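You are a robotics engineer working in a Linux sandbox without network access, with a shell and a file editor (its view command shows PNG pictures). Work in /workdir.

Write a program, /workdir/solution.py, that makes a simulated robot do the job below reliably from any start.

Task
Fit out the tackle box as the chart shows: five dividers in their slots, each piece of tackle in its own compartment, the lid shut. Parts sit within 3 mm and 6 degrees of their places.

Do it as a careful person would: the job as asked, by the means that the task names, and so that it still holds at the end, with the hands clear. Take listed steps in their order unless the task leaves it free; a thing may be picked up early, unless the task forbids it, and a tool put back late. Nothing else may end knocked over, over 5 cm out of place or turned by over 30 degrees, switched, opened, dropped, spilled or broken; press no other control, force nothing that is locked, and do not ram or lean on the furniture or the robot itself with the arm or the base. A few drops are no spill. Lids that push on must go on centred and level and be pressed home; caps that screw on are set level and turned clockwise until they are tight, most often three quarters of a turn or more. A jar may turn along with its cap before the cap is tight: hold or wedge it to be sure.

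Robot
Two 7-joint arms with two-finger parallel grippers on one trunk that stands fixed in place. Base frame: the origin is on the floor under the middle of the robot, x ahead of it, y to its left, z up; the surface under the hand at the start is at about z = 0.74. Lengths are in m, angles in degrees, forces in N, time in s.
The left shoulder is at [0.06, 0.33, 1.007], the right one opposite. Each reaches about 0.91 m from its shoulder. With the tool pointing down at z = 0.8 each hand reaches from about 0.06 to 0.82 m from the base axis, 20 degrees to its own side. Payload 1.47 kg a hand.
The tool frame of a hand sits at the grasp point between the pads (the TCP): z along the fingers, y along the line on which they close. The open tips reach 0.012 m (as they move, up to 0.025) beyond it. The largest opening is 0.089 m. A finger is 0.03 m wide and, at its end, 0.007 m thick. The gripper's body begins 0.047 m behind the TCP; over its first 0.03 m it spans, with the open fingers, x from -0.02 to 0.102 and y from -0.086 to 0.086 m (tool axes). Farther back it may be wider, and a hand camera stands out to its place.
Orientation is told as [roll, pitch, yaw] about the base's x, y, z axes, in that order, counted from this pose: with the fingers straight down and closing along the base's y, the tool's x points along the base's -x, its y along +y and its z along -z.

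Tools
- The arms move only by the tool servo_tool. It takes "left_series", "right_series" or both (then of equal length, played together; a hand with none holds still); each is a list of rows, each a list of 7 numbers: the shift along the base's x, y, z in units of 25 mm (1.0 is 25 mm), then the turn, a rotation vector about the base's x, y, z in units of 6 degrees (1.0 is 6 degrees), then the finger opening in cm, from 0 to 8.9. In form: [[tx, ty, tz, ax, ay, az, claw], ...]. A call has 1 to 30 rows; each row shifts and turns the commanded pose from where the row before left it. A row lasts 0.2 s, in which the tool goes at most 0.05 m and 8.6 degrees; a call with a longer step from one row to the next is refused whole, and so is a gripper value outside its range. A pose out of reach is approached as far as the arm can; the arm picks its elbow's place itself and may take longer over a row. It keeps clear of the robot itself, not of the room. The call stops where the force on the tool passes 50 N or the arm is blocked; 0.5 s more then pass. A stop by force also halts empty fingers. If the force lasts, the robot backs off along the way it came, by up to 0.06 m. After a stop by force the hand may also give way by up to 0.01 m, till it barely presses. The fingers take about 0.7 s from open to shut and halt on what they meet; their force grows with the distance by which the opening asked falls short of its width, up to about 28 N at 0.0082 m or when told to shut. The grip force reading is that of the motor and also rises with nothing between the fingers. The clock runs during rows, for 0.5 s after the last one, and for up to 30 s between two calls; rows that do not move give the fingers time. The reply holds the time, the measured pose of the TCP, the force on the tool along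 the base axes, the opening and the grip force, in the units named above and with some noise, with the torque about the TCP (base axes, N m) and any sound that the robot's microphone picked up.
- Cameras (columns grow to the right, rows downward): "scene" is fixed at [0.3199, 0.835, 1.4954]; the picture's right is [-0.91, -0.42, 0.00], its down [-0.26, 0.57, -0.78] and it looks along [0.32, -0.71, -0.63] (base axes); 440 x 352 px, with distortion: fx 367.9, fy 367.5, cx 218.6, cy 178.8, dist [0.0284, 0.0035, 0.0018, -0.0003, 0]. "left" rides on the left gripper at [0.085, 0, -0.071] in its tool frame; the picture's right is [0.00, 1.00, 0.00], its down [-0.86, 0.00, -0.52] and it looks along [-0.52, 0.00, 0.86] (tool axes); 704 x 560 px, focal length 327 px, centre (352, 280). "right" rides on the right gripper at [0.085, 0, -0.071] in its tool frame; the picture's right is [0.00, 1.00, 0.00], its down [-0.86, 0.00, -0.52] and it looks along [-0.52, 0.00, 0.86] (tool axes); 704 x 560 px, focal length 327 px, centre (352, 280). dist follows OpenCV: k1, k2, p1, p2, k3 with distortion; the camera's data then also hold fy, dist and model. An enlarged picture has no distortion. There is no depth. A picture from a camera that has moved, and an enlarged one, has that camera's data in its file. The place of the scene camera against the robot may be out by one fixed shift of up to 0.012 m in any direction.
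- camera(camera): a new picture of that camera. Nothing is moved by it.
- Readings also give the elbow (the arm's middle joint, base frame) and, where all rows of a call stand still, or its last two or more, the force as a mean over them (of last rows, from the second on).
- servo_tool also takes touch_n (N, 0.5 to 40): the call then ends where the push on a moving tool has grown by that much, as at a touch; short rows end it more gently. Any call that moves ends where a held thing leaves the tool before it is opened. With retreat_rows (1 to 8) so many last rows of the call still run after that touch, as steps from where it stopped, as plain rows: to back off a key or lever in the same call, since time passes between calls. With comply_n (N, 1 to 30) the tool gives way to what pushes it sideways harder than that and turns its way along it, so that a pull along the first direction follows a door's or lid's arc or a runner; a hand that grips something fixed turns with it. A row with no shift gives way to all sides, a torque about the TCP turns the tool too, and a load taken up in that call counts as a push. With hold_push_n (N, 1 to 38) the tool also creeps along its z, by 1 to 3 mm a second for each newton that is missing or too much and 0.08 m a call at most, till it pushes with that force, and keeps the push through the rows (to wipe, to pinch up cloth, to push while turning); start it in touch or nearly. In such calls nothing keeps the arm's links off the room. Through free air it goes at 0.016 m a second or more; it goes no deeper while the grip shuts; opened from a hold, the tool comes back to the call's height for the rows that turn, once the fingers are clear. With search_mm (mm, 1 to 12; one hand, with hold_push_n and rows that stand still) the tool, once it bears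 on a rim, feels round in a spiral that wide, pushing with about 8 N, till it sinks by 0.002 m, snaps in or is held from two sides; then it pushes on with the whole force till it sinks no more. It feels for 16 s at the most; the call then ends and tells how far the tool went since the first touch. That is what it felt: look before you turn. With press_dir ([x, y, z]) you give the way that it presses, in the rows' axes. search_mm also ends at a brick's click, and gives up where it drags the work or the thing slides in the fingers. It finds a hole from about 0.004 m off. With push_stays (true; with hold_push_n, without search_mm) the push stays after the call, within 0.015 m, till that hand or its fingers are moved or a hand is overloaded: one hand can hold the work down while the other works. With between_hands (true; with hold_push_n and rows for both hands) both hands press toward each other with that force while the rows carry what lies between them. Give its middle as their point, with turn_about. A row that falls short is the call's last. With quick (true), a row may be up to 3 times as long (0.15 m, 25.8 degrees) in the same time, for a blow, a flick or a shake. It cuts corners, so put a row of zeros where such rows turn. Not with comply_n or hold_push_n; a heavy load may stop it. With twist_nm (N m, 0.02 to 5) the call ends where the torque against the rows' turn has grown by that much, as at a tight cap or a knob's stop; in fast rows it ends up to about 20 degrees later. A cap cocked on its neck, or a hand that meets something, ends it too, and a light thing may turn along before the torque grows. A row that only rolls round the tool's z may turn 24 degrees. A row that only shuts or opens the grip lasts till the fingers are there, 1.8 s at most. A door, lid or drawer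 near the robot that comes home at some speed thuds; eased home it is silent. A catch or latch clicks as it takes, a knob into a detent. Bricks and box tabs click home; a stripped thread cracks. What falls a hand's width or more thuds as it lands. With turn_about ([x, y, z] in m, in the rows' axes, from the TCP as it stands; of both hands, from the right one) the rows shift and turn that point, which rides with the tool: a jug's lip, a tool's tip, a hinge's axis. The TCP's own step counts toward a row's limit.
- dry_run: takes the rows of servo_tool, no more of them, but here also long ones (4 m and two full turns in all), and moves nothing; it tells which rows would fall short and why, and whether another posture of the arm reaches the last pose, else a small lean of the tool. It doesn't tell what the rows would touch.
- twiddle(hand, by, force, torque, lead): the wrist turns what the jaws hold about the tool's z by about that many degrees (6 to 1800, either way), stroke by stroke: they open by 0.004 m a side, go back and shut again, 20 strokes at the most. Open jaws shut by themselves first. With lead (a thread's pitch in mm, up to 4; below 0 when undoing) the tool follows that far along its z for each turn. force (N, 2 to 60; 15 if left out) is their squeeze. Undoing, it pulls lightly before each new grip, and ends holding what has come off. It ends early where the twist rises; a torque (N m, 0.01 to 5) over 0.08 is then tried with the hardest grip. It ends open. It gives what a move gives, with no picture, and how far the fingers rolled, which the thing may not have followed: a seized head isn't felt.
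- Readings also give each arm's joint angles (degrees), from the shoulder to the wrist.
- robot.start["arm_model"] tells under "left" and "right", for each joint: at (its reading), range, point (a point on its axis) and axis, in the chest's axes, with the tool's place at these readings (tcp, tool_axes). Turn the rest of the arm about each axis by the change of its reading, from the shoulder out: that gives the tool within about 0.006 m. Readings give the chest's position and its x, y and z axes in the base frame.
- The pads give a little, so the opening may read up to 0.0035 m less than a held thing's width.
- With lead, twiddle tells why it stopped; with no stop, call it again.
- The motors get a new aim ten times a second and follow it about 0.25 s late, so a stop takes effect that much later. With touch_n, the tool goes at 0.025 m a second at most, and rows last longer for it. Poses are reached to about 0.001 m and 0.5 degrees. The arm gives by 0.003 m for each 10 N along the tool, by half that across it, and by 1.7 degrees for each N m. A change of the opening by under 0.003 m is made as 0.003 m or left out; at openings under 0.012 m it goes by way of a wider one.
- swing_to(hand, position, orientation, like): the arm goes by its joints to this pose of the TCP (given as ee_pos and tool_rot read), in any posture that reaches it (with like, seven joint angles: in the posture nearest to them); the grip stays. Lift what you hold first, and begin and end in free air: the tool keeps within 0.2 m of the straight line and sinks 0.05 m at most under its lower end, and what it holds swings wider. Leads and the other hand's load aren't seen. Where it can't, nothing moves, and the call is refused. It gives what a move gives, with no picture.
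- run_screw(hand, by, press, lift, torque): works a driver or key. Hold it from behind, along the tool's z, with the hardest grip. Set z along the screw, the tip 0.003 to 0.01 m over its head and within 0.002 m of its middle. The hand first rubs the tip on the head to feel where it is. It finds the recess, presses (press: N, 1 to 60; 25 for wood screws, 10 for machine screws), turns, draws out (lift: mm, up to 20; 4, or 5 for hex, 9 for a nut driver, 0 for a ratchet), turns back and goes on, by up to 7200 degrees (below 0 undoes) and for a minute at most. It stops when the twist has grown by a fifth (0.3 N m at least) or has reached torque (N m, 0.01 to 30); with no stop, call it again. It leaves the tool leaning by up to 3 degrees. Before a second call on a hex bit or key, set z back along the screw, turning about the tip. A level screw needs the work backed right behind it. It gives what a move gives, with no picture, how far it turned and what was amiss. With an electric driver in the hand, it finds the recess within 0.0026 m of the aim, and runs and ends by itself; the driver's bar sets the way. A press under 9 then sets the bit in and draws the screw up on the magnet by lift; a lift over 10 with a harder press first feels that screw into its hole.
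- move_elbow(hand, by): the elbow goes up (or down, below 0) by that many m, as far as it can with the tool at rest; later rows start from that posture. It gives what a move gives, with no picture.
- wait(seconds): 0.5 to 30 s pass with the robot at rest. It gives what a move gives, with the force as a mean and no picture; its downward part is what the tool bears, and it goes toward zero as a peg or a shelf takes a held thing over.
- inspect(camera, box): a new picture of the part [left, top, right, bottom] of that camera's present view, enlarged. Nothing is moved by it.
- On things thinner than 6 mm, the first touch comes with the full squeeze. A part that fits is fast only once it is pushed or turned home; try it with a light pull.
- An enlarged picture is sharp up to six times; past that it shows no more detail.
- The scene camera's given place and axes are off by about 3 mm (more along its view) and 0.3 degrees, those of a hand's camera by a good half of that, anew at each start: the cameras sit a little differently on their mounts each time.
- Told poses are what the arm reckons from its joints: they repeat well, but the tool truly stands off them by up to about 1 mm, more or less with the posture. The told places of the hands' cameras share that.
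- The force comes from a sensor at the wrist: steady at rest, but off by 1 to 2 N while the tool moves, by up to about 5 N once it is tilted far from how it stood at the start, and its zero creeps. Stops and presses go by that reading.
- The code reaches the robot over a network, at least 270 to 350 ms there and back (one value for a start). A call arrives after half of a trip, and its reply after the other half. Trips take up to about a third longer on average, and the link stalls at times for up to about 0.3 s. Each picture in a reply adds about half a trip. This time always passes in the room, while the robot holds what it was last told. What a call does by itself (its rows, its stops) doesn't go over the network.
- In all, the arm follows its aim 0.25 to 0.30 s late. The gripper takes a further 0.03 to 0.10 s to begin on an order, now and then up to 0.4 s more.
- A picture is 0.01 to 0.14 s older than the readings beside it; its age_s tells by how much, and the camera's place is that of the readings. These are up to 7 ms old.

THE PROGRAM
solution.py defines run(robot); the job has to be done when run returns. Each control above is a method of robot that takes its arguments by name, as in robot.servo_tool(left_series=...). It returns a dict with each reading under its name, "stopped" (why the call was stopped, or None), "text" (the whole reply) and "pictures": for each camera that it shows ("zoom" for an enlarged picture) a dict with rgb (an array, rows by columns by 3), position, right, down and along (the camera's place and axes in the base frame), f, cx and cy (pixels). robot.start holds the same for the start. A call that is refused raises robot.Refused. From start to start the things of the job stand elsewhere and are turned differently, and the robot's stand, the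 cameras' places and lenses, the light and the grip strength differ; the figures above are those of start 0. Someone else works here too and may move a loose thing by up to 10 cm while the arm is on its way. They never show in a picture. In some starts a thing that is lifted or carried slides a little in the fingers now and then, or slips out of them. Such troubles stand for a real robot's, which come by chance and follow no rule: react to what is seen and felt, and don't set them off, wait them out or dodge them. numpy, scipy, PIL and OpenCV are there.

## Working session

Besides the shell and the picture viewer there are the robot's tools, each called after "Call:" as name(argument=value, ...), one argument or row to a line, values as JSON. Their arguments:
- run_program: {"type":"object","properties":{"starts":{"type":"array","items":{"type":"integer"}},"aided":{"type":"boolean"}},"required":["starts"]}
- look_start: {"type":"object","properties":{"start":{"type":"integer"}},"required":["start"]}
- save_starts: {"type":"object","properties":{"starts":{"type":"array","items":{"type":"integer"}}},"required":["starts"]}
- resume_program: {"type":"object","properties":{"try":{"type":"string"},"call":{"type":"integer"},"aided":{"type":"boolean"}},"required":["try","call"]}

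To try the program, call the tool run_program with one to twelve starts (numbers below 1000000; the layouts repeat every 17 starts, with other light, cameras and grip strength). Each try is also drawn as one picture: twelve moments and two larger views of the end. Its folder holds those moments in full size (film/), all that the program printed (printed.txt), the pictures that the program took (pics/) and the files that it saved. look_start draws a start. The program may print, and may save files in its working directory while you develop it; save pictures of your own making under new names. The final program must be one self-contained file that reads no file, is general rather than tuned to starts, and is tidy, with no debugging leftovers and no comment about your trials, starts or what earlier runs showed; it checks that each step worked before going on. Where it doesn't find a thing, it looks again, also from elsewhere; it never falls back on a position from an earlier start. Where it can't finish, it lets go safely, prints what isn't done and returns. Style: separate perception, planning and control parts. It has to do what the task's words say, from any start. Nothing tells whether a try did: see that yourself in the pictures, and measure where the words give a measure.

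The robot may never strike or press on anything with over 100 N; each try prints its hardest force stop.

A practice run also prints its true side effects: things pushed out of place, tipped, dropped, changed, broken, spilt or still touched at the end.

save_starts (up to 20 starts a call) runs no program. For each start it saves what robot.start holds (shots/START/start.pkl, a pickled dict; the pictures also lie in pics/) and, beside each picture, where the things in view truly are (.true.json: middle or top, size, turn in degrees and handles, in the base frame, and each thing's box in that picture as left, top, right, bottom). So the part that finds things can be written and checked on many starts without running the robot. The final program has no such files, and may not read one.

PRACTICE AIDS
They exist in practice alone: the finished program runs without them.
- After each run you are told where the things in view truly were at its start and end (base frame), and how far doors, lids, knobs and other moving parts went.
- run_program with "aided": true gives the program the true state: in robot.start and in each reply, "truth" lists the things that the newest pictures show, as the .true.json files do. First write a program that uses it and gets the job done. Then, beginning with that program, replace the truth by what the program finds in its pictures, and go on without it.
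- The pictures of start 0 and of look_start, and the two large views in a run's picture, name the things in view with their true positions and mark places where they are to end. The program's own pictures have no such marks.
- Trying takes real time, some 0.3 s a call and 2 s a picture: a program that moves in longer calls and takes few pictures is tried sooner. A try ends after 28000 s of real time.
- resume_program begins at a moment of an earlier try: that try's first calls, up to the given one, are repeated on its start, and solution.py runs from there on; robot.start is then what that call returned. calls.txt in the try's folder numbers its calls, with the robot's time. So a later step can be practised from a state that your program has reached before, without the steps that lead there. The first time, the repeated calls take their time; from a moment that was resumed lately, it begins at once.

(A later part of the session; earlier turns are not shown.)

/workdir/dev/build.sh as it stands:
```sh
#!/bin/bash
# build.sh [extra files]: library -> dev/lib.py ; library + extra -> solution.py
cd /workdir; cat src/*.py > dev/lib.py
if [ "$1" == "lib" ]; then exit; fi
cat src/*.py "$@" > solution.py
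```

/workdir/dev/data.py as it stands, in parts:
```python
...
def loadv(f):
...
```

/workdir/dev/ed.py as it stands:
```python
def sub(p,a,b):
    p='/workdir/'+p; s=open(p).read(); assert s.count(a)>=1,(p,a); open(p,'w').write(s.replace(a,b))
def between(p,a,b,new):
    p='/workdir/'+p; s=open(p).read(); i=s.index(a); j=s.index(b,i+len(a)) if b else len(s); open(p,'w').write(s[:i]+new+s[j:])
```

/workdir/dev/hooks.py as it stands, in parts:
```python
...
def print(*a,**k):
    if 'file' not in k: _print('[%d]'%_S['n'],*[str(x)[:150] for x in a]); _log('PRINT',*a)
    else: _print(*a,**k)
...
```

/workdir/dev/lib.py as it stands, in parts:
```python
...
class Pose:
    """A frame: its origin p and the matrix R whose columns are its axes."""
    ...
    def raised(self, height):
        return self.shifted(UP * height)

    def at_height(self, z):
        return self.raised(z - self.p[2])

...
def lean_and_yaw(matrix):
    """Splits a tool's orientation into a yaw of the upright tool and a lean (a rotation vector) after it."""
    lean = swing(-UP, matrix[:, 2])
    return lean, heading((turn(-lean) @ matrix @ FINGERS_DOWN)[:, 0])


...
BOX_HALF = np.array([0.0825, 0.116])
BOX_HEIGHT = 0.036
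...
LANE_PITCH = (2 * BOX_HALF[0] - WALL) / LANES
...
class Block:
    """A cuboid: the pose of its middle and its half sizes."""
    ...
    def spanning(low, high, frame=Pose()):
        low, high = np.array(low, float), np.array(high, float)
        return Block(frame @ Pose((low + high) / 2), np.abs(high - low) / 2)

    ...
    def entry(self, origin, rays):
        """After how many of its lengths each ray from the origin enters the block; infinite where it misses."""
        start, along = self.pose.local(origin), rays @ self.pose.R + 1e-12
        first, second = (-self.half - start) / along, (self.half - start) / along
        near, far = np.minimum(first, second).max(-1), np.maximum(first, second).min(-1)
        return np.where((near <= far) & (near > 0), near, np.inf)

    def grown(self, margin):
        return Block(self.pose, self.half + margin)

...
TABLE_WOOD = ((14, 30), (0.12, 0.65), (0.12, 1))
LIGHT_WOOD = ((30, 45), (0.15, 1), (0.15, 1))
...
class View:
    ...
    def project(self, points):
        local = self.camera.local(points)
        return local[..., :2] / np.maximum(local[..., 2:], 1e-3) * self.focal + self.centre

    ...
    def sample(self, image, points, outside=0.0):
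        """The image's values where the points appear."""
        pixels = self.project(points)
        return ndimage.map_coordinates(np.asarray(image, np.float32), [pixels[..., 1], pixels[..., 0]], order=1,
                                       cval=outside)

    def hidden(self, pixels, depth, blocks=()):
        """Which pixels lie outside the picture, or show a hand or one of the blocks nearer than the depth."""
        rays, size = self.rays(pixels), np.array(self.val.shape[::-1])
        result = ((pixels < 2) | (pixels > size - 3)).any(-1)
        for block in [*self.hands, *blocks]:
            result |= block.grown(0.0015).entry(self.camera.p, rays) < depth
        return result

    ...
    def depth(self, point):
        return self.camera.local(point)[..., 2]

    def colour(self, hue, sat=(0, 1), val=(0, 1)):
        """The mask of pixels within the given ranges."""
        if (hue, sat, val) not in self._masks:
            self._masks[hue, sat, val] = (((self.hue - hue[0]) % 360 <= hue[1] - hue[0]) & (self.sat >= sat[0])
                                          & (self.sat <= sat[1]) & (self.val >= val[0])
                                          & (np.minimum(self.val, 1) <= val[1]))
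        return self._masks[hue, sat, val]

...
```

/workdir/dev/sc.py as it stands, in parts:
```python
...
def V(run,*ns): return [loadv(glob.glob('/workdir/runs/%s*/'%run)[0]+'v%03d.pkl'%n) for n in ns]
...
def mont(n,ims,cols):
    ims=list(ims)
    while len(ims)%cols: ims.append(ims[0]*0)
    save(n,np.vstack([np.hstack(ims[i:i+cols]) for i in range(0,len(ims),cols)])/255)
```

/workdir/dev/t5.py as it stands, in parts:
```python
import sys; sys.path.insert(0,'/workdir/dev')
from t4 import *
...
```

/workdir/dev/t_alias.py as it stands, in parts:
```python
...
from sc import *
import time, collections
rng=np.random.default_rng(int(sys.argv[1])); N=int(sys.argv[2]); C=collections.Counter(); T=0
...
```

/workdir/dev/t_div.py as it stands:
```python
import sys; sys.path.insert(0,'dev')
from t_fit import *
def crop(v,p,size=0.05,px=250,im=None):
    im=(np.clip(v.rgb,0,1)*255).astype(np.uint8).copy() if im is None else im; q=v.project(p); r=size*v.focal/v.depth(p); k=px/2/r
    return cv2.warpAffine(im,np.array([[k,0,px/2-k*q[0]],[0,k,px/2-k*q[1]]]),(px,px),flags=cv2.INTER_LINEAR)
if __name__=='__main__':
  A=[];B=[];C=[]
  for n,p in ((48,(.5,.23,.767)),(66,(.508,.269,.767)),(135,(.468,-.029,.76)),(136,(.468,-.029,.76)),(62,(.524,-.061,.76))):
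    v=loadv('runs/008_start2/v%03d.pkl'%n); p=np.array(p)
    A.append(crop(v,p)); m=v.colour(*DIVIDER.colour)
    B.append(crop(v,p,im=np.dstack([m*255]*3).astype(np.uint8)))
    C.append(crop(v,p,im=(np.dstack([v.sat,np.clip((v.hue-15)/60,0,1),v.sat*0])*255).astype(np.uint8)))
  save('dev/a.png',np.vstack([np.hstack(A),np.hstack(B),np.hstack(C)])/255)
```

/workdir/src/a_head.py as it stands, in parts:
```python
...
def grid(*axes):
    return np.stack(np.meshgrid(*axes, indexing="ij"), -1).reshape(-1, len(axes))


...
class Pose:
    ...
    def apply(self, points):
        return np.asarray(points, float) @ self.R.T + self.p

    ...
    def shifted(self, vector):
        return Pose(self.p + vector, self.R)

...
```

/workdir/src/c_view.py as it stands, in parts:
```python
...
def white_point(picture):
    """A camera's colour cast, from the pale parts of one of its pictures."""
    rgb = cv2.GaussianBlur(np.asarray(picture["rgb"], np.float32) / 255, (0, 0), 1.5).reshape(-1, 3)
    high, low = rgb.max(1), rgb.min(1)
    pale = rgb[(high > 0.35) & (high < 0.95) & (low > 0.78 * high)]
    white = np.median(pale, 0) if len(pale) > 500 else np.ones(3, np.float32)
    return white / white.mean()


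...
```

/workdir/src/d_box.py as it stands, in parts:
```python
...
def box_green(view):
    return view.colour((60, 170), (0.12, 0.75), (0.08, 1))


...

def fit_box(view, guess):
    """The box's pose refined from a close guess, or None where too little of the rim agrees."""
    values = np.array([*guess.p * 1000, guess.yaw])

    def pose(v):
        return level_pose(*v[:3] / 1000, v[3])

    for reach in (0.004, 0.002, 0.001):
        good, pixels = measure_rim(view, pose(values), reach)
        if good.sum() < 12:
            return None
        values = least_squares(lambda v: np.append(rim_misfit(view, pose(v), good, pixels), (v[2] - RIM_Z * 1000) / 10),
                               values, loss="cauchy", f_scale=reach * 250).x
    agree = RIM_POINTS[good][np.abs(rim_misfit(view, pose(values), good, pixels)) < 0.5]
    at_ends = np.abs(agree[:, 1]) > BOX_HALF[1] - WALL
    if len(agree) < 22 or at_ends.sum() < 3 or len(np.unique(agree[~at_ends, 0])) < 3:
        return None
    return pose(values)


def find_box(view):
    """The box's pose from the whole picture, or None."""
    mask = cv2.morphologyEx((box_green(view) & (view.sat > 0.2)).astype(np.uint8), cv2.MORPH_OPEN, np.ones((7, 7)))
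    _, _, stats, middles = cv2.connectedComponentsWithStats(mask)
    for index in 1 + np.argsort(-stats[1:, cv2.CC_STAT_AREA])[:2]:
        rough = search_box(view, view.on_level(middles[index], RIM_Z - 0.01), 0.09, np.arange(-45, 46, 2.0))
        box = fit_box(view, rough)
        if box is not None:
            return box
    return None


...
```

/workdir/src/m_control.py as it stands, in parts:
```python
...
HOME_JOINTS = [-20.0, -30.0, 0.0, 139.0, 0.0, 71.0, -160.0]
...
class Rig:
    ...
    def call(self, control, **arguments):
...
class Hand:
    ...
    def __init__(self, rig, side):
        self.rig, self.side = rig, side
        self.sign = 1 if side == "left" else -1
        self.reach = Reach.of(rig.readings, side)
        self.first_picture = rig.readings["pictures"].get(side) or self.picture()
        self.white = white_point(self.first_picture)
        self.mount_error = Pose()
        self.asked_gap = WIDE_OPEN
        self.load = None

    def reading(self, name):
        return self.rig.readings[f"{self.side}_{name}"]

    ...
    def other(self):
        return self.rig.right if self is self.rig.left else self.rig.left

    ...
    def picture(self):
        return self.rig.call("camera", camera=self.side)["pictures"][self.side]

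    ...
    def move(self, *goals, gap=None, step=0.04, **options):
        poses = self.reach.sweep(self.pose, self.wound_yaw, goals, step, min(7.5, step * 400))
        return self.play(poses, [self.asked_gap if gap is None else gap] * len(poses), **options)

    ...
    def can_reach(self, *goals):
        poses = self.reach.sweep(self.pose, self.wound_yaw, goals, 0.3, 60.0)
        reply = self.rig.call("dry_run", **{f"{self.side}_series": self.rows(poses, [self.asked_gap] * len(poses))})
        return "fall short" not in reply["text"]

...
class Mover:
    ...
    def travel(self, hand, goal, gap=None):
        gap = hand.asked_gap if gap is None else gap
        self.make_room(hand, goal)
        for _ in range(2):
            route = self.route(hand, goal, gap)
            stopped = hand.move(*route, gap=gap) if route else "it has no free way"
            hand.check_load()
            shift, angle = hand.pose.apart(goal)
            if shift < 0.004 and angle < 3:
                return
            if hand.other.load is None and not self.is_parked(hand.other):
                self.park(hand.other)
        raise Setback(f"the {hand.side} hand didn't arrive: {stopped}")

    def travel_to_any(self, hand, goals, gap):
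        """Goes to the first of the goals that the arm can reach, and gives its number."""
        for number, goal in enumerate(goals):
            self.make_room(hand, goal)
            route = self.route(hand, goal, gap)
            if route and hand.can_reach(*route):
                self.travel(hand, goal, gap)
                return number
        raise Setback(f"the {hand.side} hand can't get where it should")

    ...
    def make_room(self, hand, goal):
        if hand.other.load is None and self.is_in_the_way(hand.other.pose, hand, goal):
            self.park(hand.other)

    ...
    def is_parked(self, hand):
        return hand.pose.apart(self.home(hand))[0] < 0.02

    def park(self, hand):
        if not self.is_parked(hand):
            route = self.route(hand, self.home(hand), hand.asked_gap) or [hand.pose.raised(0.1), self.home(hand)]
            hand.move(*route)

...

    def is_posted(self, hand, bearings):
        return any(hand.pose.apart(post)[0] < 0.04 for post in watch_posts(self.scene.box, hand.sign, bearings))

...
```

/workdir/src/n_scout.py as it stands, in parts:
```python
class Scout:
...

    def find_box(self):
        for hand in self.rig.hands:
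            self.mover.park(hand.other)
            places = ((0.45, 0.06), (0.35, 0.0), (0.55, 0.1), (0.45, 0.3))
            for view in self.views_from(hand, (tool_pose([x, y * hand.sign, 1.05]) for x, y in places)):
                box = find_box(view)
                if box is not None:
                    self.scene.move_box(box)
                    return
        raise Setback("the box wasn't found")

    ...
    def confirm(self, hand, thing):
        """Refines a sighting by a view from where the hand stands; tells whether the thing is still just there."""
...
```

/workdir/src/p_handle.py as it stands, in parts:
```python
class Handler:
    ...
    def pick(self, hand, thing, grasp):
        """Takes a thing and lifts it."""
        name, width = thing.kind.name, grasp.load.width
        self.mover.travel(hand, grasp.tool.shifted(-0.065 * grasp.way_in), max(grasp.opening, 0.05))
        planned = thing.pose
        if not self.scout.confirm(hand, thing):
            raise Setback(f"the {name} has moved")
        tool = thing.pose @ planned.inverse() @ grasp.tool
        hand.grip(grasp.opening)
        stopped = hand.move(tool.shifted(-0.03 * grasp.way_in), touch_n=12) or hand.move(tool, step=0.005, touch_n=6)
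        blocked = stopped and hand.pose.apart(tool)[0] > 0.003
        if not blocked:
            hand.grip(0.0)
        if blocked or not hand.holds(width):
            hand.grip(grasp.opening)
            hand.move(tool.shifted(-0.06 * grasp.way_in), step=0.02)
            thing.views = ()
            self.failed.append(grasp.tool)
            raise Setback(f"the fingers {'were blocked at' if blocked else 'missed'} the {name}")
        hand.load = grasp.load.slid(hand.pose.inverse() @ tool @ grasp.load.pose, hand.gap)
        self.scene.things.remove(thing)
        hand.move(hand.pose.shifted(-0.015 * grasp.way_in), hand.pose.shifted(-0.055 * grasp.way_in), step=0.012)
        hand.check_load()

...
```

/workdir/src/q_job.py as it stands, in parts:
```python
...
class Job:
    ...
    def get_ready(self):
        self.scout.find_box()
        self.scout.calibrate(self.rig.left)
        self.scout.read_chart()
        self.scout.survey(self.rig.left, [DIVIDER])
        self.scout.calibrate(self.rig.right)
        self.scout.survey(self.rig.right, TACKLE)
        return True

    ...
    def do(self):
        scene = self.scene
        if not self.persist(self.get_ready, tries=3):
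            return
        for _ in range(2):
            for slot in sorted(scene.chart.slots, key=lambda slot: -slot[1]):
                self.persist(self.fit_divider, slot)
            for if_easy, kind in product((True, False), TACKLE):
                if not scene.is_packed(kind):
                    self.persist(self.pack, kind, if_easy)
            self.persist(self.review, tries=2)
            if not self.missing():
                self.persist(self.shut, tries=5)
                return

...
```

```bash
cd /workdir; python3 - <<'E'
import sys; sys.path.insert(0,'/workdir/dev')
from ed import *
sub('src/d_box.py','''def fit_box(view, guess):
''','''def outline_agrees(view, box):
    """Whether the green ends at each of the box's sides; its walls alone also fit when a whole lane off."""
    body = Block.spanning((*-BOX_HALF, -BOX_HEIGHT), (*BOX_HALF, 0), box).grown(0.002)
    for axis, sign in product((0, 1), (-1, 1)):
        def strip(distances, heights):
            points = grid(sign * (BOX_HALF[axis] + distances), np.linspace(-0.9, 0.9, 15) * BOX_HALF[1 - axis], heights)
            points = box.apply(points[:, [axis, 1 - axis, 2]])
            return points[~view.hidden(view.project(points), view.depth(points))]

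        inner, outer = strip(np.array([-0.002, -0.005]), [0.0]), strip(np.array([0.004, 0.007]), [0.0, -BOX_HEIGHT])
        outer = outer[body.entry(view.camera.p, outer - view.camera.p) == np.inf]
        for points, wrong in ((inner, view.colour(*TABLE_WOOD) | view.colour(*LIGHT_WOOD)),
                              (outer, box_green(view) & (view.sat > 0.2))):
            if len(points) > 7 and view.sample(wrong, points).mean() > 0.55:
                return False
    return True


def fit_box(view, guess):
''')
sub('src/d_box.py','''        return None
    return pose(values)
''','''        return None
    return pose(values) if outline_agrees(view, pose(values)) else None
''')
sub('src/d_box.py','''        box = fit_box(view, rough)
        if box is not None:
            return box
''','''        for lanes in (0, 1, -1):
            box = fit_box(view, rough.shifted(lanes * LANE_PITCH * rough.R[:, 0]))
            if box is not None:
                return box
''')
E
grep -n "def entry" -A12 src/a_head.py; dev/build.sh lib; sed -i 's/b=fit_box(v,Pose(\*v.d\[.box.\]))/oa=lib.outline_agrees; lib.outline_agrees=lambda *a:True; b=fit_box(v,Pose(*v.d["box"])); lib.outline_agrees=oa/; s/^import time, collections/import time, collections, lib/' dev/t_alias.py; (python3 dev/t_alias.py 1 150 v & python3 dev/t_alias.py 2 150 v; wait)
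```

```text
runs/029_start13/v443.pkl any -0.1,73.6,0.1
runs/031_start21/v186.pkl lane 54.0,-0.0,-0.0
runs/031_start24/v422.pkl lane -54.1,-0.0,-0.1
runs/029_start17/v458.pkl lane 54.2,-0.1,-0.1
runs/029_start17/v094.pkl lane 54.0,-0.0,-0.0
runs/029_start17/v140.pkl lane 0.0,-41.9,0.1
runs/029_start17/v140.pkl along 0.0,-41.9,0.1
runs/029_start17/v140.pkl any 0.0,-41.9,0.1
runs/029_start18/v129.pkl lane 54.0,-0.1,0.1
runs/029_start18/v079.pkl lane 54.2,0.8,-0.6
runs/029_start18/v079.pkl along 0.0,-44.1,0.0
runs/029_start18/v079.pkl any 0.0,-44.1,-0.0
runs/031_start21/v105.pkl along 0.0,-42.1,0.1
runs/029_start19/v273.pkl lane -54.0,0.0,-0.0
runs/029_start19/v273.pkl along -0.1,86.1,0.1
LOST unmoved runs/031_start23/v140.pkl
runs/031_start23/v140.pkl lane 54.0,-0.1,0.0
runs/031_start23/v140.pkl along 0.0,-42.3,-0.0
runs/031_start23/v140.pkl any 54.0,-42.3,-0.1
runs/031_start24/v247.pkl lane 54.1,0.1,-0.1
runs/031_start22/v396.pkl lane 54.5,-0.5,-0.3
runs/031_start21/v322.pkl lane 53.8,-0.1,-0.0
runs/031_start21/v322.pkl along -0.1,-14.6,-0.4
runs/031_start21/v322.pkl any -0.1,-14.6,-0.4
runs/031_start24/v251.pkl lane 54.1,0.1,-0.1
runs/029_start17/v194.pkl lane 54.3,-0.2,-0.2
runs/031_start21/v106.pkl lane 54.0,0.0,0.0
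runs/029_start13/v210.pkl lane 54.7,-0.5,-0.5
runs/029_start18/v161.pkl lane 54.1,0.6,-0.5
runs/029_start18/v161.pkl along 0.0,-42.3,0.1
runs/029_start18/v161.pkl any 0.0,-42.2,0.0
runs/029_start13/v147.pkl lane -0.0,-42.3,0.0
runs/029_start13/v147.pkl along -0.0,-42.3,0.0
runs/029_start13/v147.pkl any -0.0,-42.3,0.0
runs/031_start23/v201.pkl lane 54.0,0.0,0.0
[(('along', 'WRONG'), 8), (('along', 'ok'), 42), (('any', 'WRONG'), 7), (('any', 'ok'), 43), (('lane', 'WRONG'), 19), (('lane', 'ok'), 31)] 0.05 s per unmoved
runs/029_start17/v459.pkl lane 0.0,-33.3,-0.1
runs/029_start17/v459.pkl along 0.0,-33.3,-0.1
runs/029_start17/v459.pkl any 0.0,-33.3,-0.1
runs/031_start23/v465.pkl lane 54.0,-0.0,0.0
runs/031_start21/v342.pkl lane 0.0,-39.3,0.1
runs/031_start21/v342.pkl along 0.0,-39.3,0.1
runs/031_start21/v342.pkl any 0.0,-39.2,0.1
runs/029_start19/v304.pkl lane 54.0,-0.1,-0.1
runs/029_start19/v133.pkl lane -0.1,-43.1,0.2
runs/029_start19/v133.pkl along -0.1,-43.1,0.2
runs/029_start19/v133.pkl any -0.1,-43.1,0.2
runs/029_start19/v240.pkl lane -54.0,0.0,0.0
runs/029_start17/v194.pkl along -0.1,34.2,0.1
runs/031_start24/v140.pkl lane 54.0,0.1,-0.1
runs/031_start24/v140.pkl along 0.0,-42.7,0.2
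runs/031_start24/v140.pkl any 0.0,-42.7,0.2
runs/031_start22/v098.pkl lane 54.1,0.3,-0.3
runs/031_start21/v333.pkl lane 54.0,0.1,-0.1
runs/031_start23/v112.pkl along -0.0,-42.0,0.0
runs/029_start19/v115.pkl lane 54.0,-0.0,0.0
runs/031_start21/v413.pkl lane 54.2,-0.0,-0.1
runs/029_start13/v375.pkl lane 54.0,-0.0,0.0
runs/029_start13/v375.pkl along 0.0,-14.5,0.0
runs/029_start13/v375.pkl any 0.0,-14.5,0.0
runs/029_start18/v401.pkl lane 53.9,-0.1,0.0
runs/029_start19/v362.pkl any 0.0,-34.7,-0.0
runs/031_start23/v079.pkl lane 53.9,-0.2,0.1
runs/029_start17/v433.pkl lane 0.1,-33.2,-0.1
runs/029_start17/v433.pkl along 0.1,-33.2,-0.1
runs/029_start17/v433.pkl any 0.1,-33.2,-0.1
runs/031_start21/v186.pkl lane 54.0,-0.0,0.0
runs/031_start23/v179.pkl lane 53.9,0.1,0.2
runs/029_start19/v400.pkl lane 54.1,0.1,-0.2
runs/029_start19/v400.pkl lane 54.1,0.1,-0.2
runs/029_start13/v443.pkl any -0.1,44.6,0.2
[(('along', 'WRONG'), 8), (('along', 'ok'), 42), (('any', 'WRONG'), 8), (('any', 'ok'), 42), (('lane', 'WRONG'), 19), (('lane', 'ok'), 31)] 0.05 s per unmoved
```

```bash
cd /workdir; grep -n "def entry" -A14 src/*.py | head -30; python3 - <<'E'
import sys; sys.path.insert(0,'dev')
from sc import *
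import lib
ims=[]
for run,n,d in (('031_start21',186,[.054,0,0]),('031_start23',140,[0,-.042,0]),('029_start17',459,[0,-.033,0]),('029_start18',129,[.054,0,0]),('029_start19',273,[-.054,0,0]),('029_start13',375,[0,-.0145,0])):
    v,=V(run,n); oa=lib.outline_agrees; lib.outline_agrees=lambda *a:True; b=fit_box(v,Pose(*v.d["box"])); lib.outline_agrees=oa
    im=(np.clip(v.rgb,0,1)**.7*255).astype(np.uint8).copy()
    for bb,c in ((b,(0,255,255)),(b.shifted(b.R@d),(255,0,0))):
        cv2.polylines(im,[v.project(bb.apply(np.pad(BOX_HALF*[[1,1],[1,-1],[-1,-1],[-1,1]],((0,0),(0,1))))).astype(np.int32)],True,c,1)
    ims.append(cv2.resize(im,(528,420)))
mont('dev/a.png',ims,3)
E
```

```text
src/b_models.py:58:    def entry(self, origin, rays):
src/b_models.py-59-        """After how many of its lengths each ray from the origin enters the block; infinite where it misses."""
src/b_models.py-60-        start, along = self.pose.local(origin), rays @ self.pose.R + 1e-12
src/b_models.py-61-        first, second = (-self.half - start) / along, (self.half - start) / along
src/b_models.py-62-        near, far = np.minimum(first, second).max(-1), np.maximum(first, second).min(-1)
src/b_models.py-63-        return np.where((near <= far) & (near > 0), near, np.inf)
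src/b_models.py-64-
src/b_models.py-65-    def grown(self, margin):
src/b_models.py-66-        return Block(self.pose, self.half + margin)
src/b_models.py-67-
src/b_models.py-68-    def corners(self):
src/b_models.py-69-        return self.pose.apply(grid([-1, 1], [-1, 1], [-1, 1]) * self.half)
src/b_models.py-70-
src/b_models.py-71-    def surface(self, spacing):
src/b_models.py-72-        points = grid(*(np.linspace(-1, 1, int(np.ceil(2 * half / spacing)) + 1) for half in self.half))
```

View /workdir/dev/a.png

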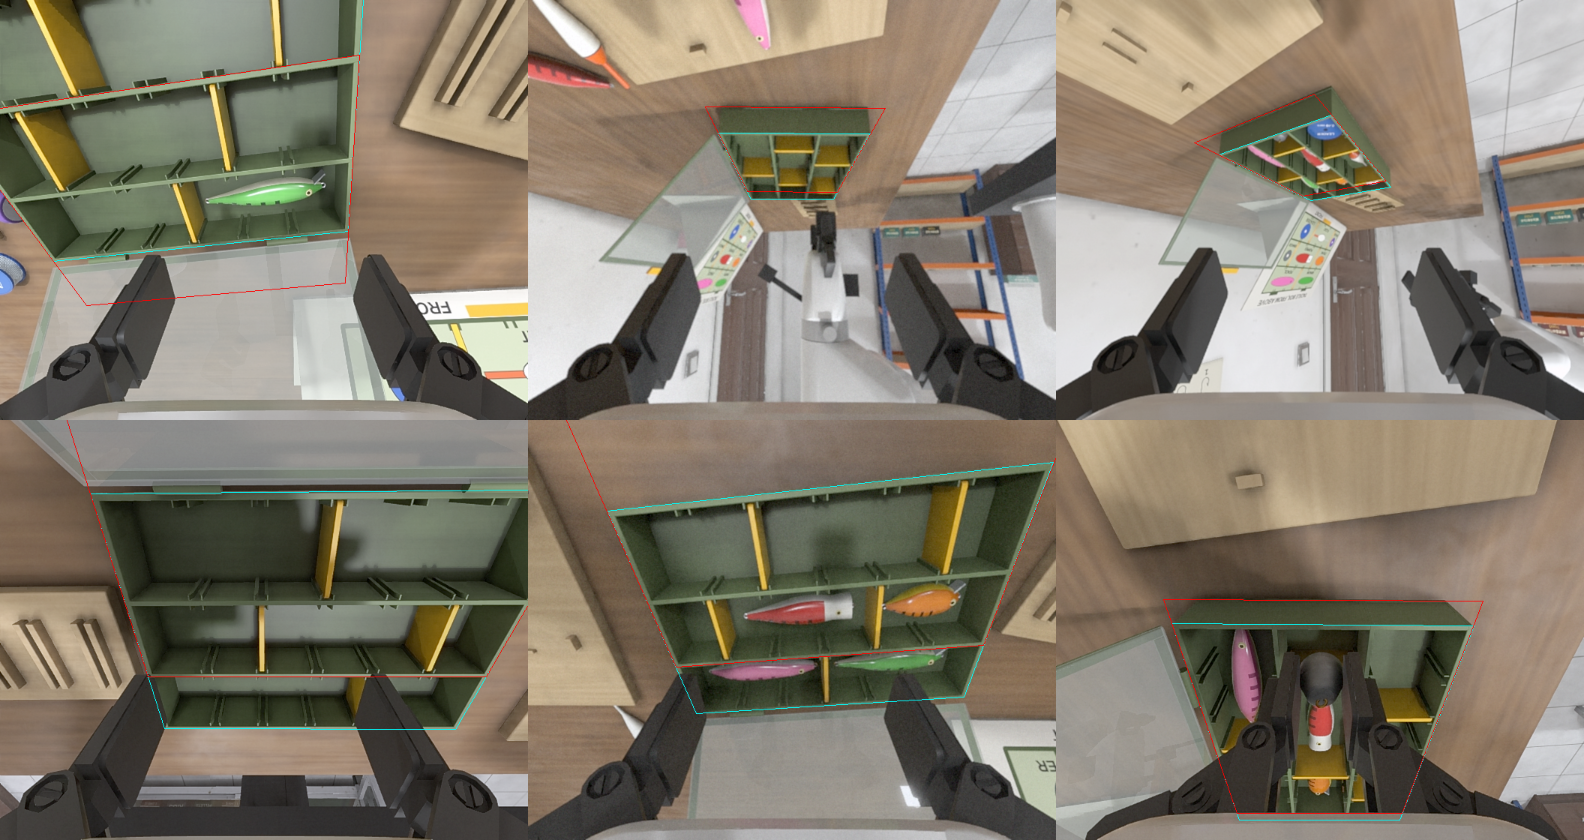

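```bash
cd /workdir; python3 - <<'E'
import sys; sys.path.insert(0,'/workdir/dev')
from ed import *
between('src/d_box.py','def outline_agrees(view, box):','def fit_box(view, guess):','''def outline_agrees(view, box):
    """Whether the green ends at each of the box's sides; its walls alone also fit when a whole lane off."""
    body = Block.spanning((*-BOX_HALF, -BOX_HEIGHT), (*BOX_HALF, 0), box).grown(0.002)
    wood, green = view.colour((14, 45), (0.12, 0.54), (0.12, 1)), box_green(view) & (view.sat > 0.2)
    lines = [(-0.003, 0.0), (0.0, -0.016), (0.005, -BOX_HEIGHT), *((out, 0.0) for out in (0.005, 0.015, 0.03, 0.045))]
    for axis, sign, (out, height) in product((0, 1), (-1, 1), lines):
        points = grid([sign * (BOX_HALF[axis] + out)], np.linspace(-0.95, 0.95, 24) * BOX_HALF[1 - axis], [height])
        points = box.apply(points[:, [axis, 1 - axis, 2]])
        shown = ~view.hidden(view.project(points), view.depth(points))
        if out > 0:
            shown &= body.entry(view.camera.p, points - view.camera.p) == np.inf
        if shown.sum() > 4 and view.sample(green if out > 0 else wood, points[shown]).mean() > 0.7:
            return False
    return True


''')
E
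dev/build.sh lib; (python3 dev/t_alias.py 1 240 v & python3 dev/t_alias.py 2 240 v; wait)
```

```text
runs/029_start13/v443.pkl lane 54.1,-0.0,-0.1
runs/029_start13/v443.pkl any -0.1,73.6,0.1
runs/031_start21/v186.pkl lane 54.0,-0.0,-0.0
runs/031_start24/v422.pkl lane -54.1,-0.0,-0.1
runs/029_start17/v458.pkl lane 54.2,-0.1,-0.1
runs/029_start17/v094.pkl lane 54.0,-0.0,-0.0
runs/031_start23/v140.pkl lane 54.0,-0.1,0.0
runs/031_start22/v396.pkl lane 54.5,-0.5,-0.3
runs/031_start24/v251.pkl lane 54.1,0.1,-0.1
runs/031_start21/v106.pkl lane 54.0,0.0,0.0
runs/029_start13/v210.pkl lane 54.7,-0.5,-0.5
runs/031_start21/v417.pkl lane 54.3,0.5,-0.4
runs/029_start18/v161.pkl lane 54.1,0.6,-0.5
runs/031_start21/v113.pkl lane 54.0,0.0,0.0
runs/031_start23/v397.pkl lane 54.3,-0.2,-0.2
runs/029_start17/v444.pkl lane 54.2,-0.0,-0.1
runs/031_start21/v106.pkl lane 54.0,0.0,-0.0
[(('along', 'none'), 1), (('along', 'ok'), 79), (('any', 'WRONG'), 1), (('any', 'none'), 1), (('any', 'ok'), 78), (('lane', 'WRONG'), 16), (('lane', 'none'), 1), (('lane', 'ok'), 63)] 0.04 s per unmoved
runs/031_start21/v342.pkl lane 54.0,0.3,-0.2
runs/029_start13/v007.pkl lane 54.1,0.0,-0.1
runs/031_start21/v091.pkl lane 54.0,0.3,-0.3
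runs/031_start24/v140.pkl lane 54.0,0.1,-0.1
runs/031_start22/v098.pkl lane 54.1,0.3,-0.3
runs/031_start21/v413.pkl lane 54.2,-0.0,-0.1
runs/029_start18/v401.pkl lane 53.9,-0.1,0.0
runs/029_start17/v079.pkl lane 54.1,0.3,-0.2
runs/031_start23/v079.pkl lane 53.9,-0.2,0.1
runs/031_start21/v186.pkl lane 54.0,-0.0,0.0
runs/029_start19/v400.pkl lane 54.1,0.1,-0.2
runs/029_start19/v400.pkl lane 54.1,0.1,-0.2
runs/029_start13/v443.pkl lane 54.1,-0.0,-0.0
runs/031_start21/v106.pkl lane 54.0,0.0,0.0
runs/029_start17/v389.pkl lane 54.0,-0.0,0.0
runs/029_start17/v422.pkl lane 54.1,0.2,-0.1
runs/031_start21/v253.pkl along -0.0,-80.5,0.1
runs/029_start17/v408.pkl lane 54.3,0.4,-0.2
runs/029_start13/v112.pkl lane 54.2,0.1,-0.6
[(('along', 'WRONG'), 1), (('along', 'ok'), 79), (('any', 'ok'), 80), (('lane', 'WRONG'), 18), (('lane', 'ok'), 62)] 0.04 s per unmoved
```

```bash
cd /workdir; python3 - <<'E'
import sys; sys.path.insert(0,'/workdir/dev')
from ed import *
sub('src/d_box.py','''    wood, green = view.colour((14, 45), (0.12, 0.54), (0.12, 1)), box_green(view) & (view.sat > 0.2)
''','''    ground = view.colour((0, 45), (0, 0.54), (0.12, 1)) | view.colour((0, 360), (0, 0.08), (0.3, 1))
    green = box_green(view) & (view.sat > 0.2)
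''')
sub('src/d_box.py','green if out > 0 else wood','green if out > 0 else ground')
E
dev/build.sh lib; (python3 dev/t_alias.py 1 240 v & python3 dev/t_alias.py 2 240 v; wait); cat > /tmp/t.py <<'E'
import sys; sys.path.insert(0,'dev')
from sc import *
import lib
oa=lib.outline_agrees; lib.outline_agrees=lambda *a:True; n=0; bad=[]
for r in sys.argv[1:]:
  for f in sorted(glob.glob('runs/%s/v*.pkl'%r)):
    v=loadv(f)
    if v.focal>400 or not v.d['box']: continue
    b=fit_box(v,Pose(*v.d['box']))
    if b is None: continue
    n+=1
    if not oa(v,b): bad.append(f[5:])
print(n,bad)
E
(python3 /tmp/t.py 029_start13 029_start17 029_start18 029_start19 025_start4 025_start12 & python3 /tmp/t.py 031_start21 031_start22 031_start23 031_start24 025_start15 025_start13; wait)
```

```text
runs/029_start13/v443.pkl any -0.1,73.6,0.1
runs/031_start24/v422.pkl lane -54.1,-0.0,-0.1
runs/031_start21/v417.pkl lane 54.3,0.5,-0.4
[(('along', 'none'), 1), (('along', 'ok'), 79), (('any', 'WRONG'), 1), (('any', 'none'), 1), (('any', 'ok'), 78), (('lane', 'WRONG'), 2), (('lane', 'none'), 1), (('lane', 'ok'), 77)] 0.04 s per unmoved
runs/031_start21/v413.pkl lane 54.2,-0.0,-0.1
runs/029_start18/v401.pkl lane 53.9,-0.1,0.0
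runs/031_start21/v253.pkl along -0.0,-80.5,0.1
[(('along', 'WRONG'), 1), (('along', 'ok'), 79), (('any', 'ok'), 80), (('lane', 'WRONG'), 2), (('lane', 'ok'), 78)] 0.04 s per unmoved
575 ['029_start13/v179.pkl']
663 []
```

```bash
cd /workdir; python3 - <<'E'
import sys; sys.path.insert(0,'/workdir/dev')
from ed import *
sub('src/m_control.py','''        for number, goal in enumerate(goals):
            self.make_room(hand, goal)
            route = self.route(hand, goal, gap)
            if route and hand.can_reach(*route):
                self.travel(hand, goal, gap)
                return number
        raise''','''        for afresh, (number, goal) in product((False, True), enumerate(goals)):
            if afresh and number == 0:
                self.park(hand, afresh)
            self.make_room(hand, goal)
            route = self.route(hand, goal, gap)
            if route and hand.can_reach(*route):
                self.travel(hand, goal, gap)
                return number
        raise''')
between('src/m_control.py','    def park(self, hand):','    def is_posted(','''    def park(self, hand, afresh=False):
        """Takes a hand to its side of the robot; afresh, or if its joints don't let it get there, in a new posture."""
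        home = self.home(hand)
        if not self.is_parked(hand):
            hand.move(*(self.route(hand, home, hand.asked_gap) or [hand.pose.raised(0.1), home]))
        if not self.is_parked(hand):
            hand.move(hand.pose.at_height(max(hand.pose.p[2], home.p[2])))
        if (afresh or not self.is_parked(hand)) and hand.pose.p[2] > home.p[2] - 0.1:
            self.rig.call("swing_to", hand=hand.side, position=home.p.tolist(), like=HOME_JOINTS,
                          orientation=[0.0, 0.0, float(lean_and_yaw(home.R)[1])])

    def unwind(self, hand):
        """Brings the elbow back over the arm's line, from which it drifts until the shoulder's joint is at its end."""
        if abs(hand.reading("joint angles")[2]) > 55:
            self.park(hand, afresh=True)

''')
sub('src/m_control.py','''            if hand.other.load is None and not self.is_parked(hand.other):
                self.park(hand.other)
''','''            if hand.other.load is None and not self.is_parked(hand.other):
                self.park(hand.other)
            else:
                self.park(hand, afresh=True)
''')
sub('src/m_control.py','''        for _ in range(2):
            route = self.route(hand, goal, gap)
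            stopped = hand.move(*route, gap=gap) if route else "it has no free way"
''','''        for remedy in (partial(self.park, hand.other), partial(self.park, hand, afresh=True), None):
            route = self.route(hand, goal, gap)
            stopped = hand.move(*route, gap=gap) if route else "it has no free way"
''')
sub('src/m_control.py','''            if hand.other.load is None and not self.is_parked(hand.other):
                self.park(hand.other)
            else:
                self.park(hand, afresh=True)
''','''            if remedy and (route or remedy.args[0] is hand.other):
                remedy()
''')
sub('src/m_control.py','''        self.first_picture = rig.readings["pictures"].get(side) or self.picture()
        self.white = white_point(self.first_picture)
''','''        self.first_picture = rig.readings["pictures"].get(side) or self.picture()
        self.white = np.ones(3, np.float32)
''')
sub('src/c_view.py','''    """A camera's colour cast, from the pale parts of one of its pictures."""
    rgb = cv2.GaussianBlur(np.asarray(picture["rgb"], np.float32) / 255, (0, 0), 1.5).reshape(-1, 3)
''','''    """A camera's colour cast, from the grey floor in the upper part of one of its pictures."""
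    rgb = np.asarray(picture["rgb"], np.float32) / 255
    rgb = cv2.GaussianBlur(rgb[:len(rgb) // 2], (0, 0), 1.5).reshape(-1, 3)
''')
sub('src/c_view.py','pale = rgb[(high > 0.35) & (high < 0.95) & (low > 0.78 * high)]','pale = rgb[(high > 0.25) & (high < 0.95) & (low > 0.74 * high)]')
sub('src/n_scout.py','''    def find_box(self):
''','''    def balance_colours(self):
        for hand in self.rig.hands:
            self.mover.park(hand)
            hand.white = white_point(hand.picture())

    def find_box(self):
''')
sub('src/q_job.py','''        self.scout.find_box()
''','''        self.scout.balance_colours()
        self.scout.find_box()
''')
sub('src/p_handle.py','''        if not self.scout.confirm(hand, thing):
            raise''','''        if not self.scout.confirm(hand, thing):
            self.failed.append(grasp.tool)
            raise''')
E
grep -n "def travel" -A16 src/m_control.py | head -20; grep -n "def tool_pose" -A8 src/*.py
```

```text
136:    def travel(self, hand, goal, gap=None):
137-        gap = hand.asked_gap if gap is None else gap
138-        self.make_room(hand, goal)
139-        for remedy in (partial(self.park, hand.other), partial(self.park, hand, afresh=True), None):
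140-            route = self.route(hand, goal, gap)
141-            stopped = hand.move(*route, gap=gap) if route else "it has no free way"
142-            hand.check_load()
143-            shift, angle = hand.pose.apart(goal)
144-            if shift < 0.004 and angle < 3:
145-                return
146-            if remedy and (route or remedy.args[0] is hand.other):
147-                remedy()
148-        raise Setback(f"the {hand.side} hand didn't arrive: {stopped}")
149-
150:    def travel_to_any(self, hand, goals, gap):
151-        """Goes to the first of the goals that the arm can reach, and gives its number."""
152-        for afresh, (number, goal) in product((False, True), enumerate(goals)):
153-            if afresh and number == 0:
154-                self.park(hand, afresh)
155-            self.make_room(hand, goal)
src/a_head.py:117:def tool_pose(position, yaw=0.0, pitch=0.0, roll=0.0):
src/a_head.py-118-    """A tool pose with the fingers down; a positive pitch swings the finger tips toward the hand camera's side."""
src/a_head.py-119-    return Pose(np.array(position, float), spin(yaw) @ turn([0, pitch, 0]) @ turn([roll, 0, 0]) @ FINGERS_DOWN)
src/a_head.py-120-
src/a_head.py-121-
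src/a_head.py-122-def lean_and_yaw(matrix):
src/a_head.py-123-    """Splits a tool's orientation into a yaw of the upright tool and a lean (a rotation vector) after it."""
src/a_head.py-124-    lean = swing(-UP, matrix[:, 2])
src/a_head.py-125-    return lean, heading((turn(-lean) @ matrix @ FINGERS_DOWN)[:, 0])
```

```bash
cd /workdir && wc src/*.py && cat src/m_control.py
```

```text
   126    452   4070 src/a_head.py
   292   1686  12651 src/b_models.py
    86    439   4294 src/c_view.py
   145    934   7524 src/d_box.py
   375   2507  20224 src/e_things.py
   127    692   6288 src/f_chart.py
   109    540   4943 src/j_plan.py
   442   2919  22263 src/k_scene.py
   139   1078   7802 src/l_moves.py
   210    933   9221 src/m_control.py
   285   1605  14874 src/n_scout.py
   199   1006  10644 src/p_handle.py
   197    736   8144 src/q_job.py
  2732  15527 132942 total

# ======================================================================================================================
# Control
# ======================================================================================================================

ROW_SHIFT, ROW_TURN, MAX_ROWS = 0.025, 6.0, 30
HOME_JOINTS = [-20.0, -30.0, 0.0, 139.0, 0.0, 71.0, -160.0]


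class Setback(Exception):
    """A step that didn't work out; the job goes on from what is seen next."""


class Lost(Setback):
    """A thing that was looked for everywhere."""


class Rig:
    """The robot with its latest readings and its two hands."""

    def __init__(self, robot):
        self.robot = robot
        self.readings = dict(robot.start)
        self.hands = self.left, self.right = Hand(self, "left"), Hand(self, "right")

    def call(self, control, **arguments):
        try:
            reply = getattr(self.robot, control)(**arguments)
        except self.robot.Refused as refusal:
            raise Setback(f"{control} was refused: {refusal}") from refusal
        if control != "dry_run":
            self.readings.update(reply)
        return reply


class Hand:
    """One arm with its gripper and camera."""

    def __init__(self, rig, side):
        self.rig, self.side = rig, side
        self.sign = 1 if side == "left" else -1
        self.reach = Reach.of(rig.readings, side)
        self.first_picture = rig.readings["pictures"].get(side) or self.picture()
        self.white = np.ones(3, np.float32)
        self.mount_error = Pose()
        self.asked_gap = WIDE_OPEN
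        self.load = None

    def reading(self, name):
        return self.rig.readings[f"{self.side}_{name}"]

    @property
    def other(self):
        return self.rig.right if self is self.rig.left else self.rig.left

    @property
    def pose(self):
        angles = Rotation.from_euler("xyz", self.reading("tool_rot"), degrees=True)
        return Pose(np.array(self.reading("ee_pos"), float), angles.as_matrix() @ FINGERS_DOWN)

    @property
    def gap(self):
        return float(self.reading("finger_gap"))

    @property
    def blocks(self):
        return hand_blocks(self.pose, self.gap)

    @property
    def wound_yaw(self):
        """The tool's yaw, counted on through full turns as the last joint counts it."""
        expected = heading(self.pose.p - self.reading("elbow")) + self.sign * (180 + self.reading("joint angles")[6])
        return expected + wrap(lean_and_yaw(self.pose.R)[1] - expected)

    def picture(self):
        return self.rig.call("camera", camera=self.side)["pictures"][self.side]

    def look(self, at=None, zoom=1.0):
        """A new view; with a zoom, of the part of the picture round a point."""
        if at is None:
            picture = self.picture()
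        else:
            size = np.array(self.first_picture["rgb"].shape[1::-1])
            local = (self.pose @ CAMERA).local(at)
            middle = local[:2] / local[2] * self.first_picture["f"] + size / 2
            corner = np.clip(middle - size / zoom / 2, 0, size - size / zoom)
            box = [int(value) for value in (*corner, *(corner + size / zoom))]
            picture = self.rig.call("inspect", camera=self.side, box=box)["pictures"]["zoom"]
        return View(picture, self.side, self.mount_error, self.white, self.blocks + self.other.blocks)

    def rows(self, poses, gaps):
        return [[*map(float, (end.p - start.p) / ROW_SHIFT), *map(float, turn_vector(end.R @ start.R.T) / ROW_TURN),
                 100 * float(min(gap, WIDE_OPEN))] for start, end, gap in zip([self.pose, *poses], poses, gaps)]

    def play(self, poses, gaps, **options):
        """Goes through the poses, one a row; gives why it was stopped, or None."""
        for first in range(0, len(poses), MAX_ROWS):
            rows = self.rows(poses[first:first + MAX_ROWS], gaps[first:first + MAX_ROWS])
            self.asked_gap = rows[-1][-1] / 100
            reply = self.rig.call("servo_tool", **{f"{self.side}_series": rows}, **options)
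            if reply["stopped"] or self.pose.apart(poses[first + len(rows) - 1])[0] > 0.008:
                return reply["stopped"] or "the arm fell short"
        return None

    def move(self, *goals, gap=None, step=0.04, **options):
        poses = self.reach.sweep(self.pose, self.wound_yaw, goals, step, min(7.5, step * 400))
        return self.play(poses, [self.asked_gap if gap is None else gap] * len(poses), **options)

    def grip(self, gap):
        self.play([self.pose], [gap])

    def can_reach(self, *goals):
        poses = self.reach.sweep(self.pose, self.wound_yaw, goals, 0.3, 60.0)
        reply = self.rig.call("dry_run", **{f"{self.side}_series": self.rows(poses, [self.asked_gap] * len(poses))})
        return "fall short" not in reply["text"]

    def holds(self, width):
        """Whether the shut fingers have stopped on a thing of about that width."""
        return max(0.6 * width - 0.002, 0.0012) < self.gap < width + 0.006

    def check_load(self):
        if self.load is not None and not self.holds(self.load.width):
            raise Setback(f"the {self.load.kind.name} slipped out")


class Mover:
    """Takes the hands from place to place round what stands on the table."""

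    def __init__(self, rig, scene):
        self.rig, self.scene = rig, scene

    def route(self, hand, goal, gap):
        obstacles = self.scene.obstacles() + [block.grown(0.015) for block in hand.other.blocks]
        return plan_route(hand.reach, hand.pose, hand.wound_yaw, goal, max(gap, hand.gap), obstacles, hand.load)

    def travel(self, hand, goal, gap=None):
        gap = hand.asked_gap if gap is None else gap
        self.make_room(hand, goal)
        for remedy in (partial(self.park, hand.other), partial(self.park, hand, afresh=True), None):
            route = self.route(hand, goal, gap)
            stopped = hand.move(*route, gap=gap) if route else "it has no free way"
            hand.check_load()
            shift, angle = hand.pose.apart(goal)
            if shift < 0.004 and angle < 3:
                return
            if remedy and (route or remedy.args[0] is hand.other):
                remedy()
        raise Setback(f"the {hand.side} hand didn't arrive: {stopped}")

    def travel_to_any(self, hand, goals, gap):
        """Goes to the first of the goals that the arm can reach, and gives its number."""
        for afresh, (number, goal) in product((False, True), enumerate(goals)):
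            if afresh and number == 0:
                self.park(hand, afresh)
            self.make_room(hand, goal)
            route = self.route(hand, goal, gap)
            if route and hand.can_reach(*route):
                self.travel(hand, goal, gap)
                return number
        raise Setback(f"the {hand.side} hand can't get where it should")

    @staticmethod
    def is_in_the_way(other, hand, goal):
        """Whether the other hand, at a pose, would hinder a hand at its goal."""
        return (hand.sign * (other.p[1] - goal.p[1]) > -0.08
                or hand_clearance(goal, WIDE_OPEN, hand_blocks(other, WIDE_OPEN), 0.06) < 0.05)

    def make_room(self, hand, goal):
        if hand.other.load is None and self.is_in_the_way(hand.other.pose, hand, goal):
            self.park(hand.other)

    @staticmethod
    def home(hand):
        return tool_pose([0.36, 0.46 * hand.sign, 1.0], 40 * hand.sign)

    def is_parked(self, hand):
        return hand.pose.apart(self.home(hand))[0] < 0.02

    def park(self, hand, afresh=False):
        """Takes a hand to its side of the robot; afresh, or if its joints don't let it get there, in a new posture."""
        home = self.home(hand)
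        if not self.is_parked(hand):
            hand.move(*(self.route(hand, home, hand.asked_gap) or [hand.pose.raised(0.1), home]))
        if not self.is_parked(hand):
            hand.move(hand.pose.at_height(max(hand.pose.p[2], home.p[2])))
        if (afresh or not self.is_parked(hand)) and hand.pose.p[2] > home.p[2] - 0.1:
            self.rig.call("swing_to", hand=hand.side, position=home.p.tolist(), like=HOME_JOINTS,
                          orientation=[0.0, 0.0, float(lean_and_yaw(home.R)[1])])

    def unwind(self, hand):
        """Brings the elbow back over the arm's line, from which it drifts until the shoulder's joint is at its end."""
        if abs(hand.reading("joint angles")[2]) > 55:
            self.park(hand, afresh=True)

    def is_posted(self, hand, bearings):
        return any(hand.pose.apart(post)[0] < 0.04 for post in watch_posts(self.scene.box, hand.sign, bearings))

    def post(self, hand, bearings):
        """Brings a hand to where its camera watches the box."""
        if not self.is_posted(hand, bearings):
            self.travel_to_any(hand, watch_posts(self.scene.box, hand.sign, bearings), WIDE_OPEN)

    def stand_by(self, hand, goal, bearings):
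        """Has the other hand watch the box, or park if it would hinder this hand's way to a goal there."""
        posts = watch_posts(self.scene.box, hand.other.sign, bearings)
        if posts and not self.is_in_the_way(posts[0], hand, goal):
            self.post(hand.other, bearings)
        else:
            self.park(hand.other)
```

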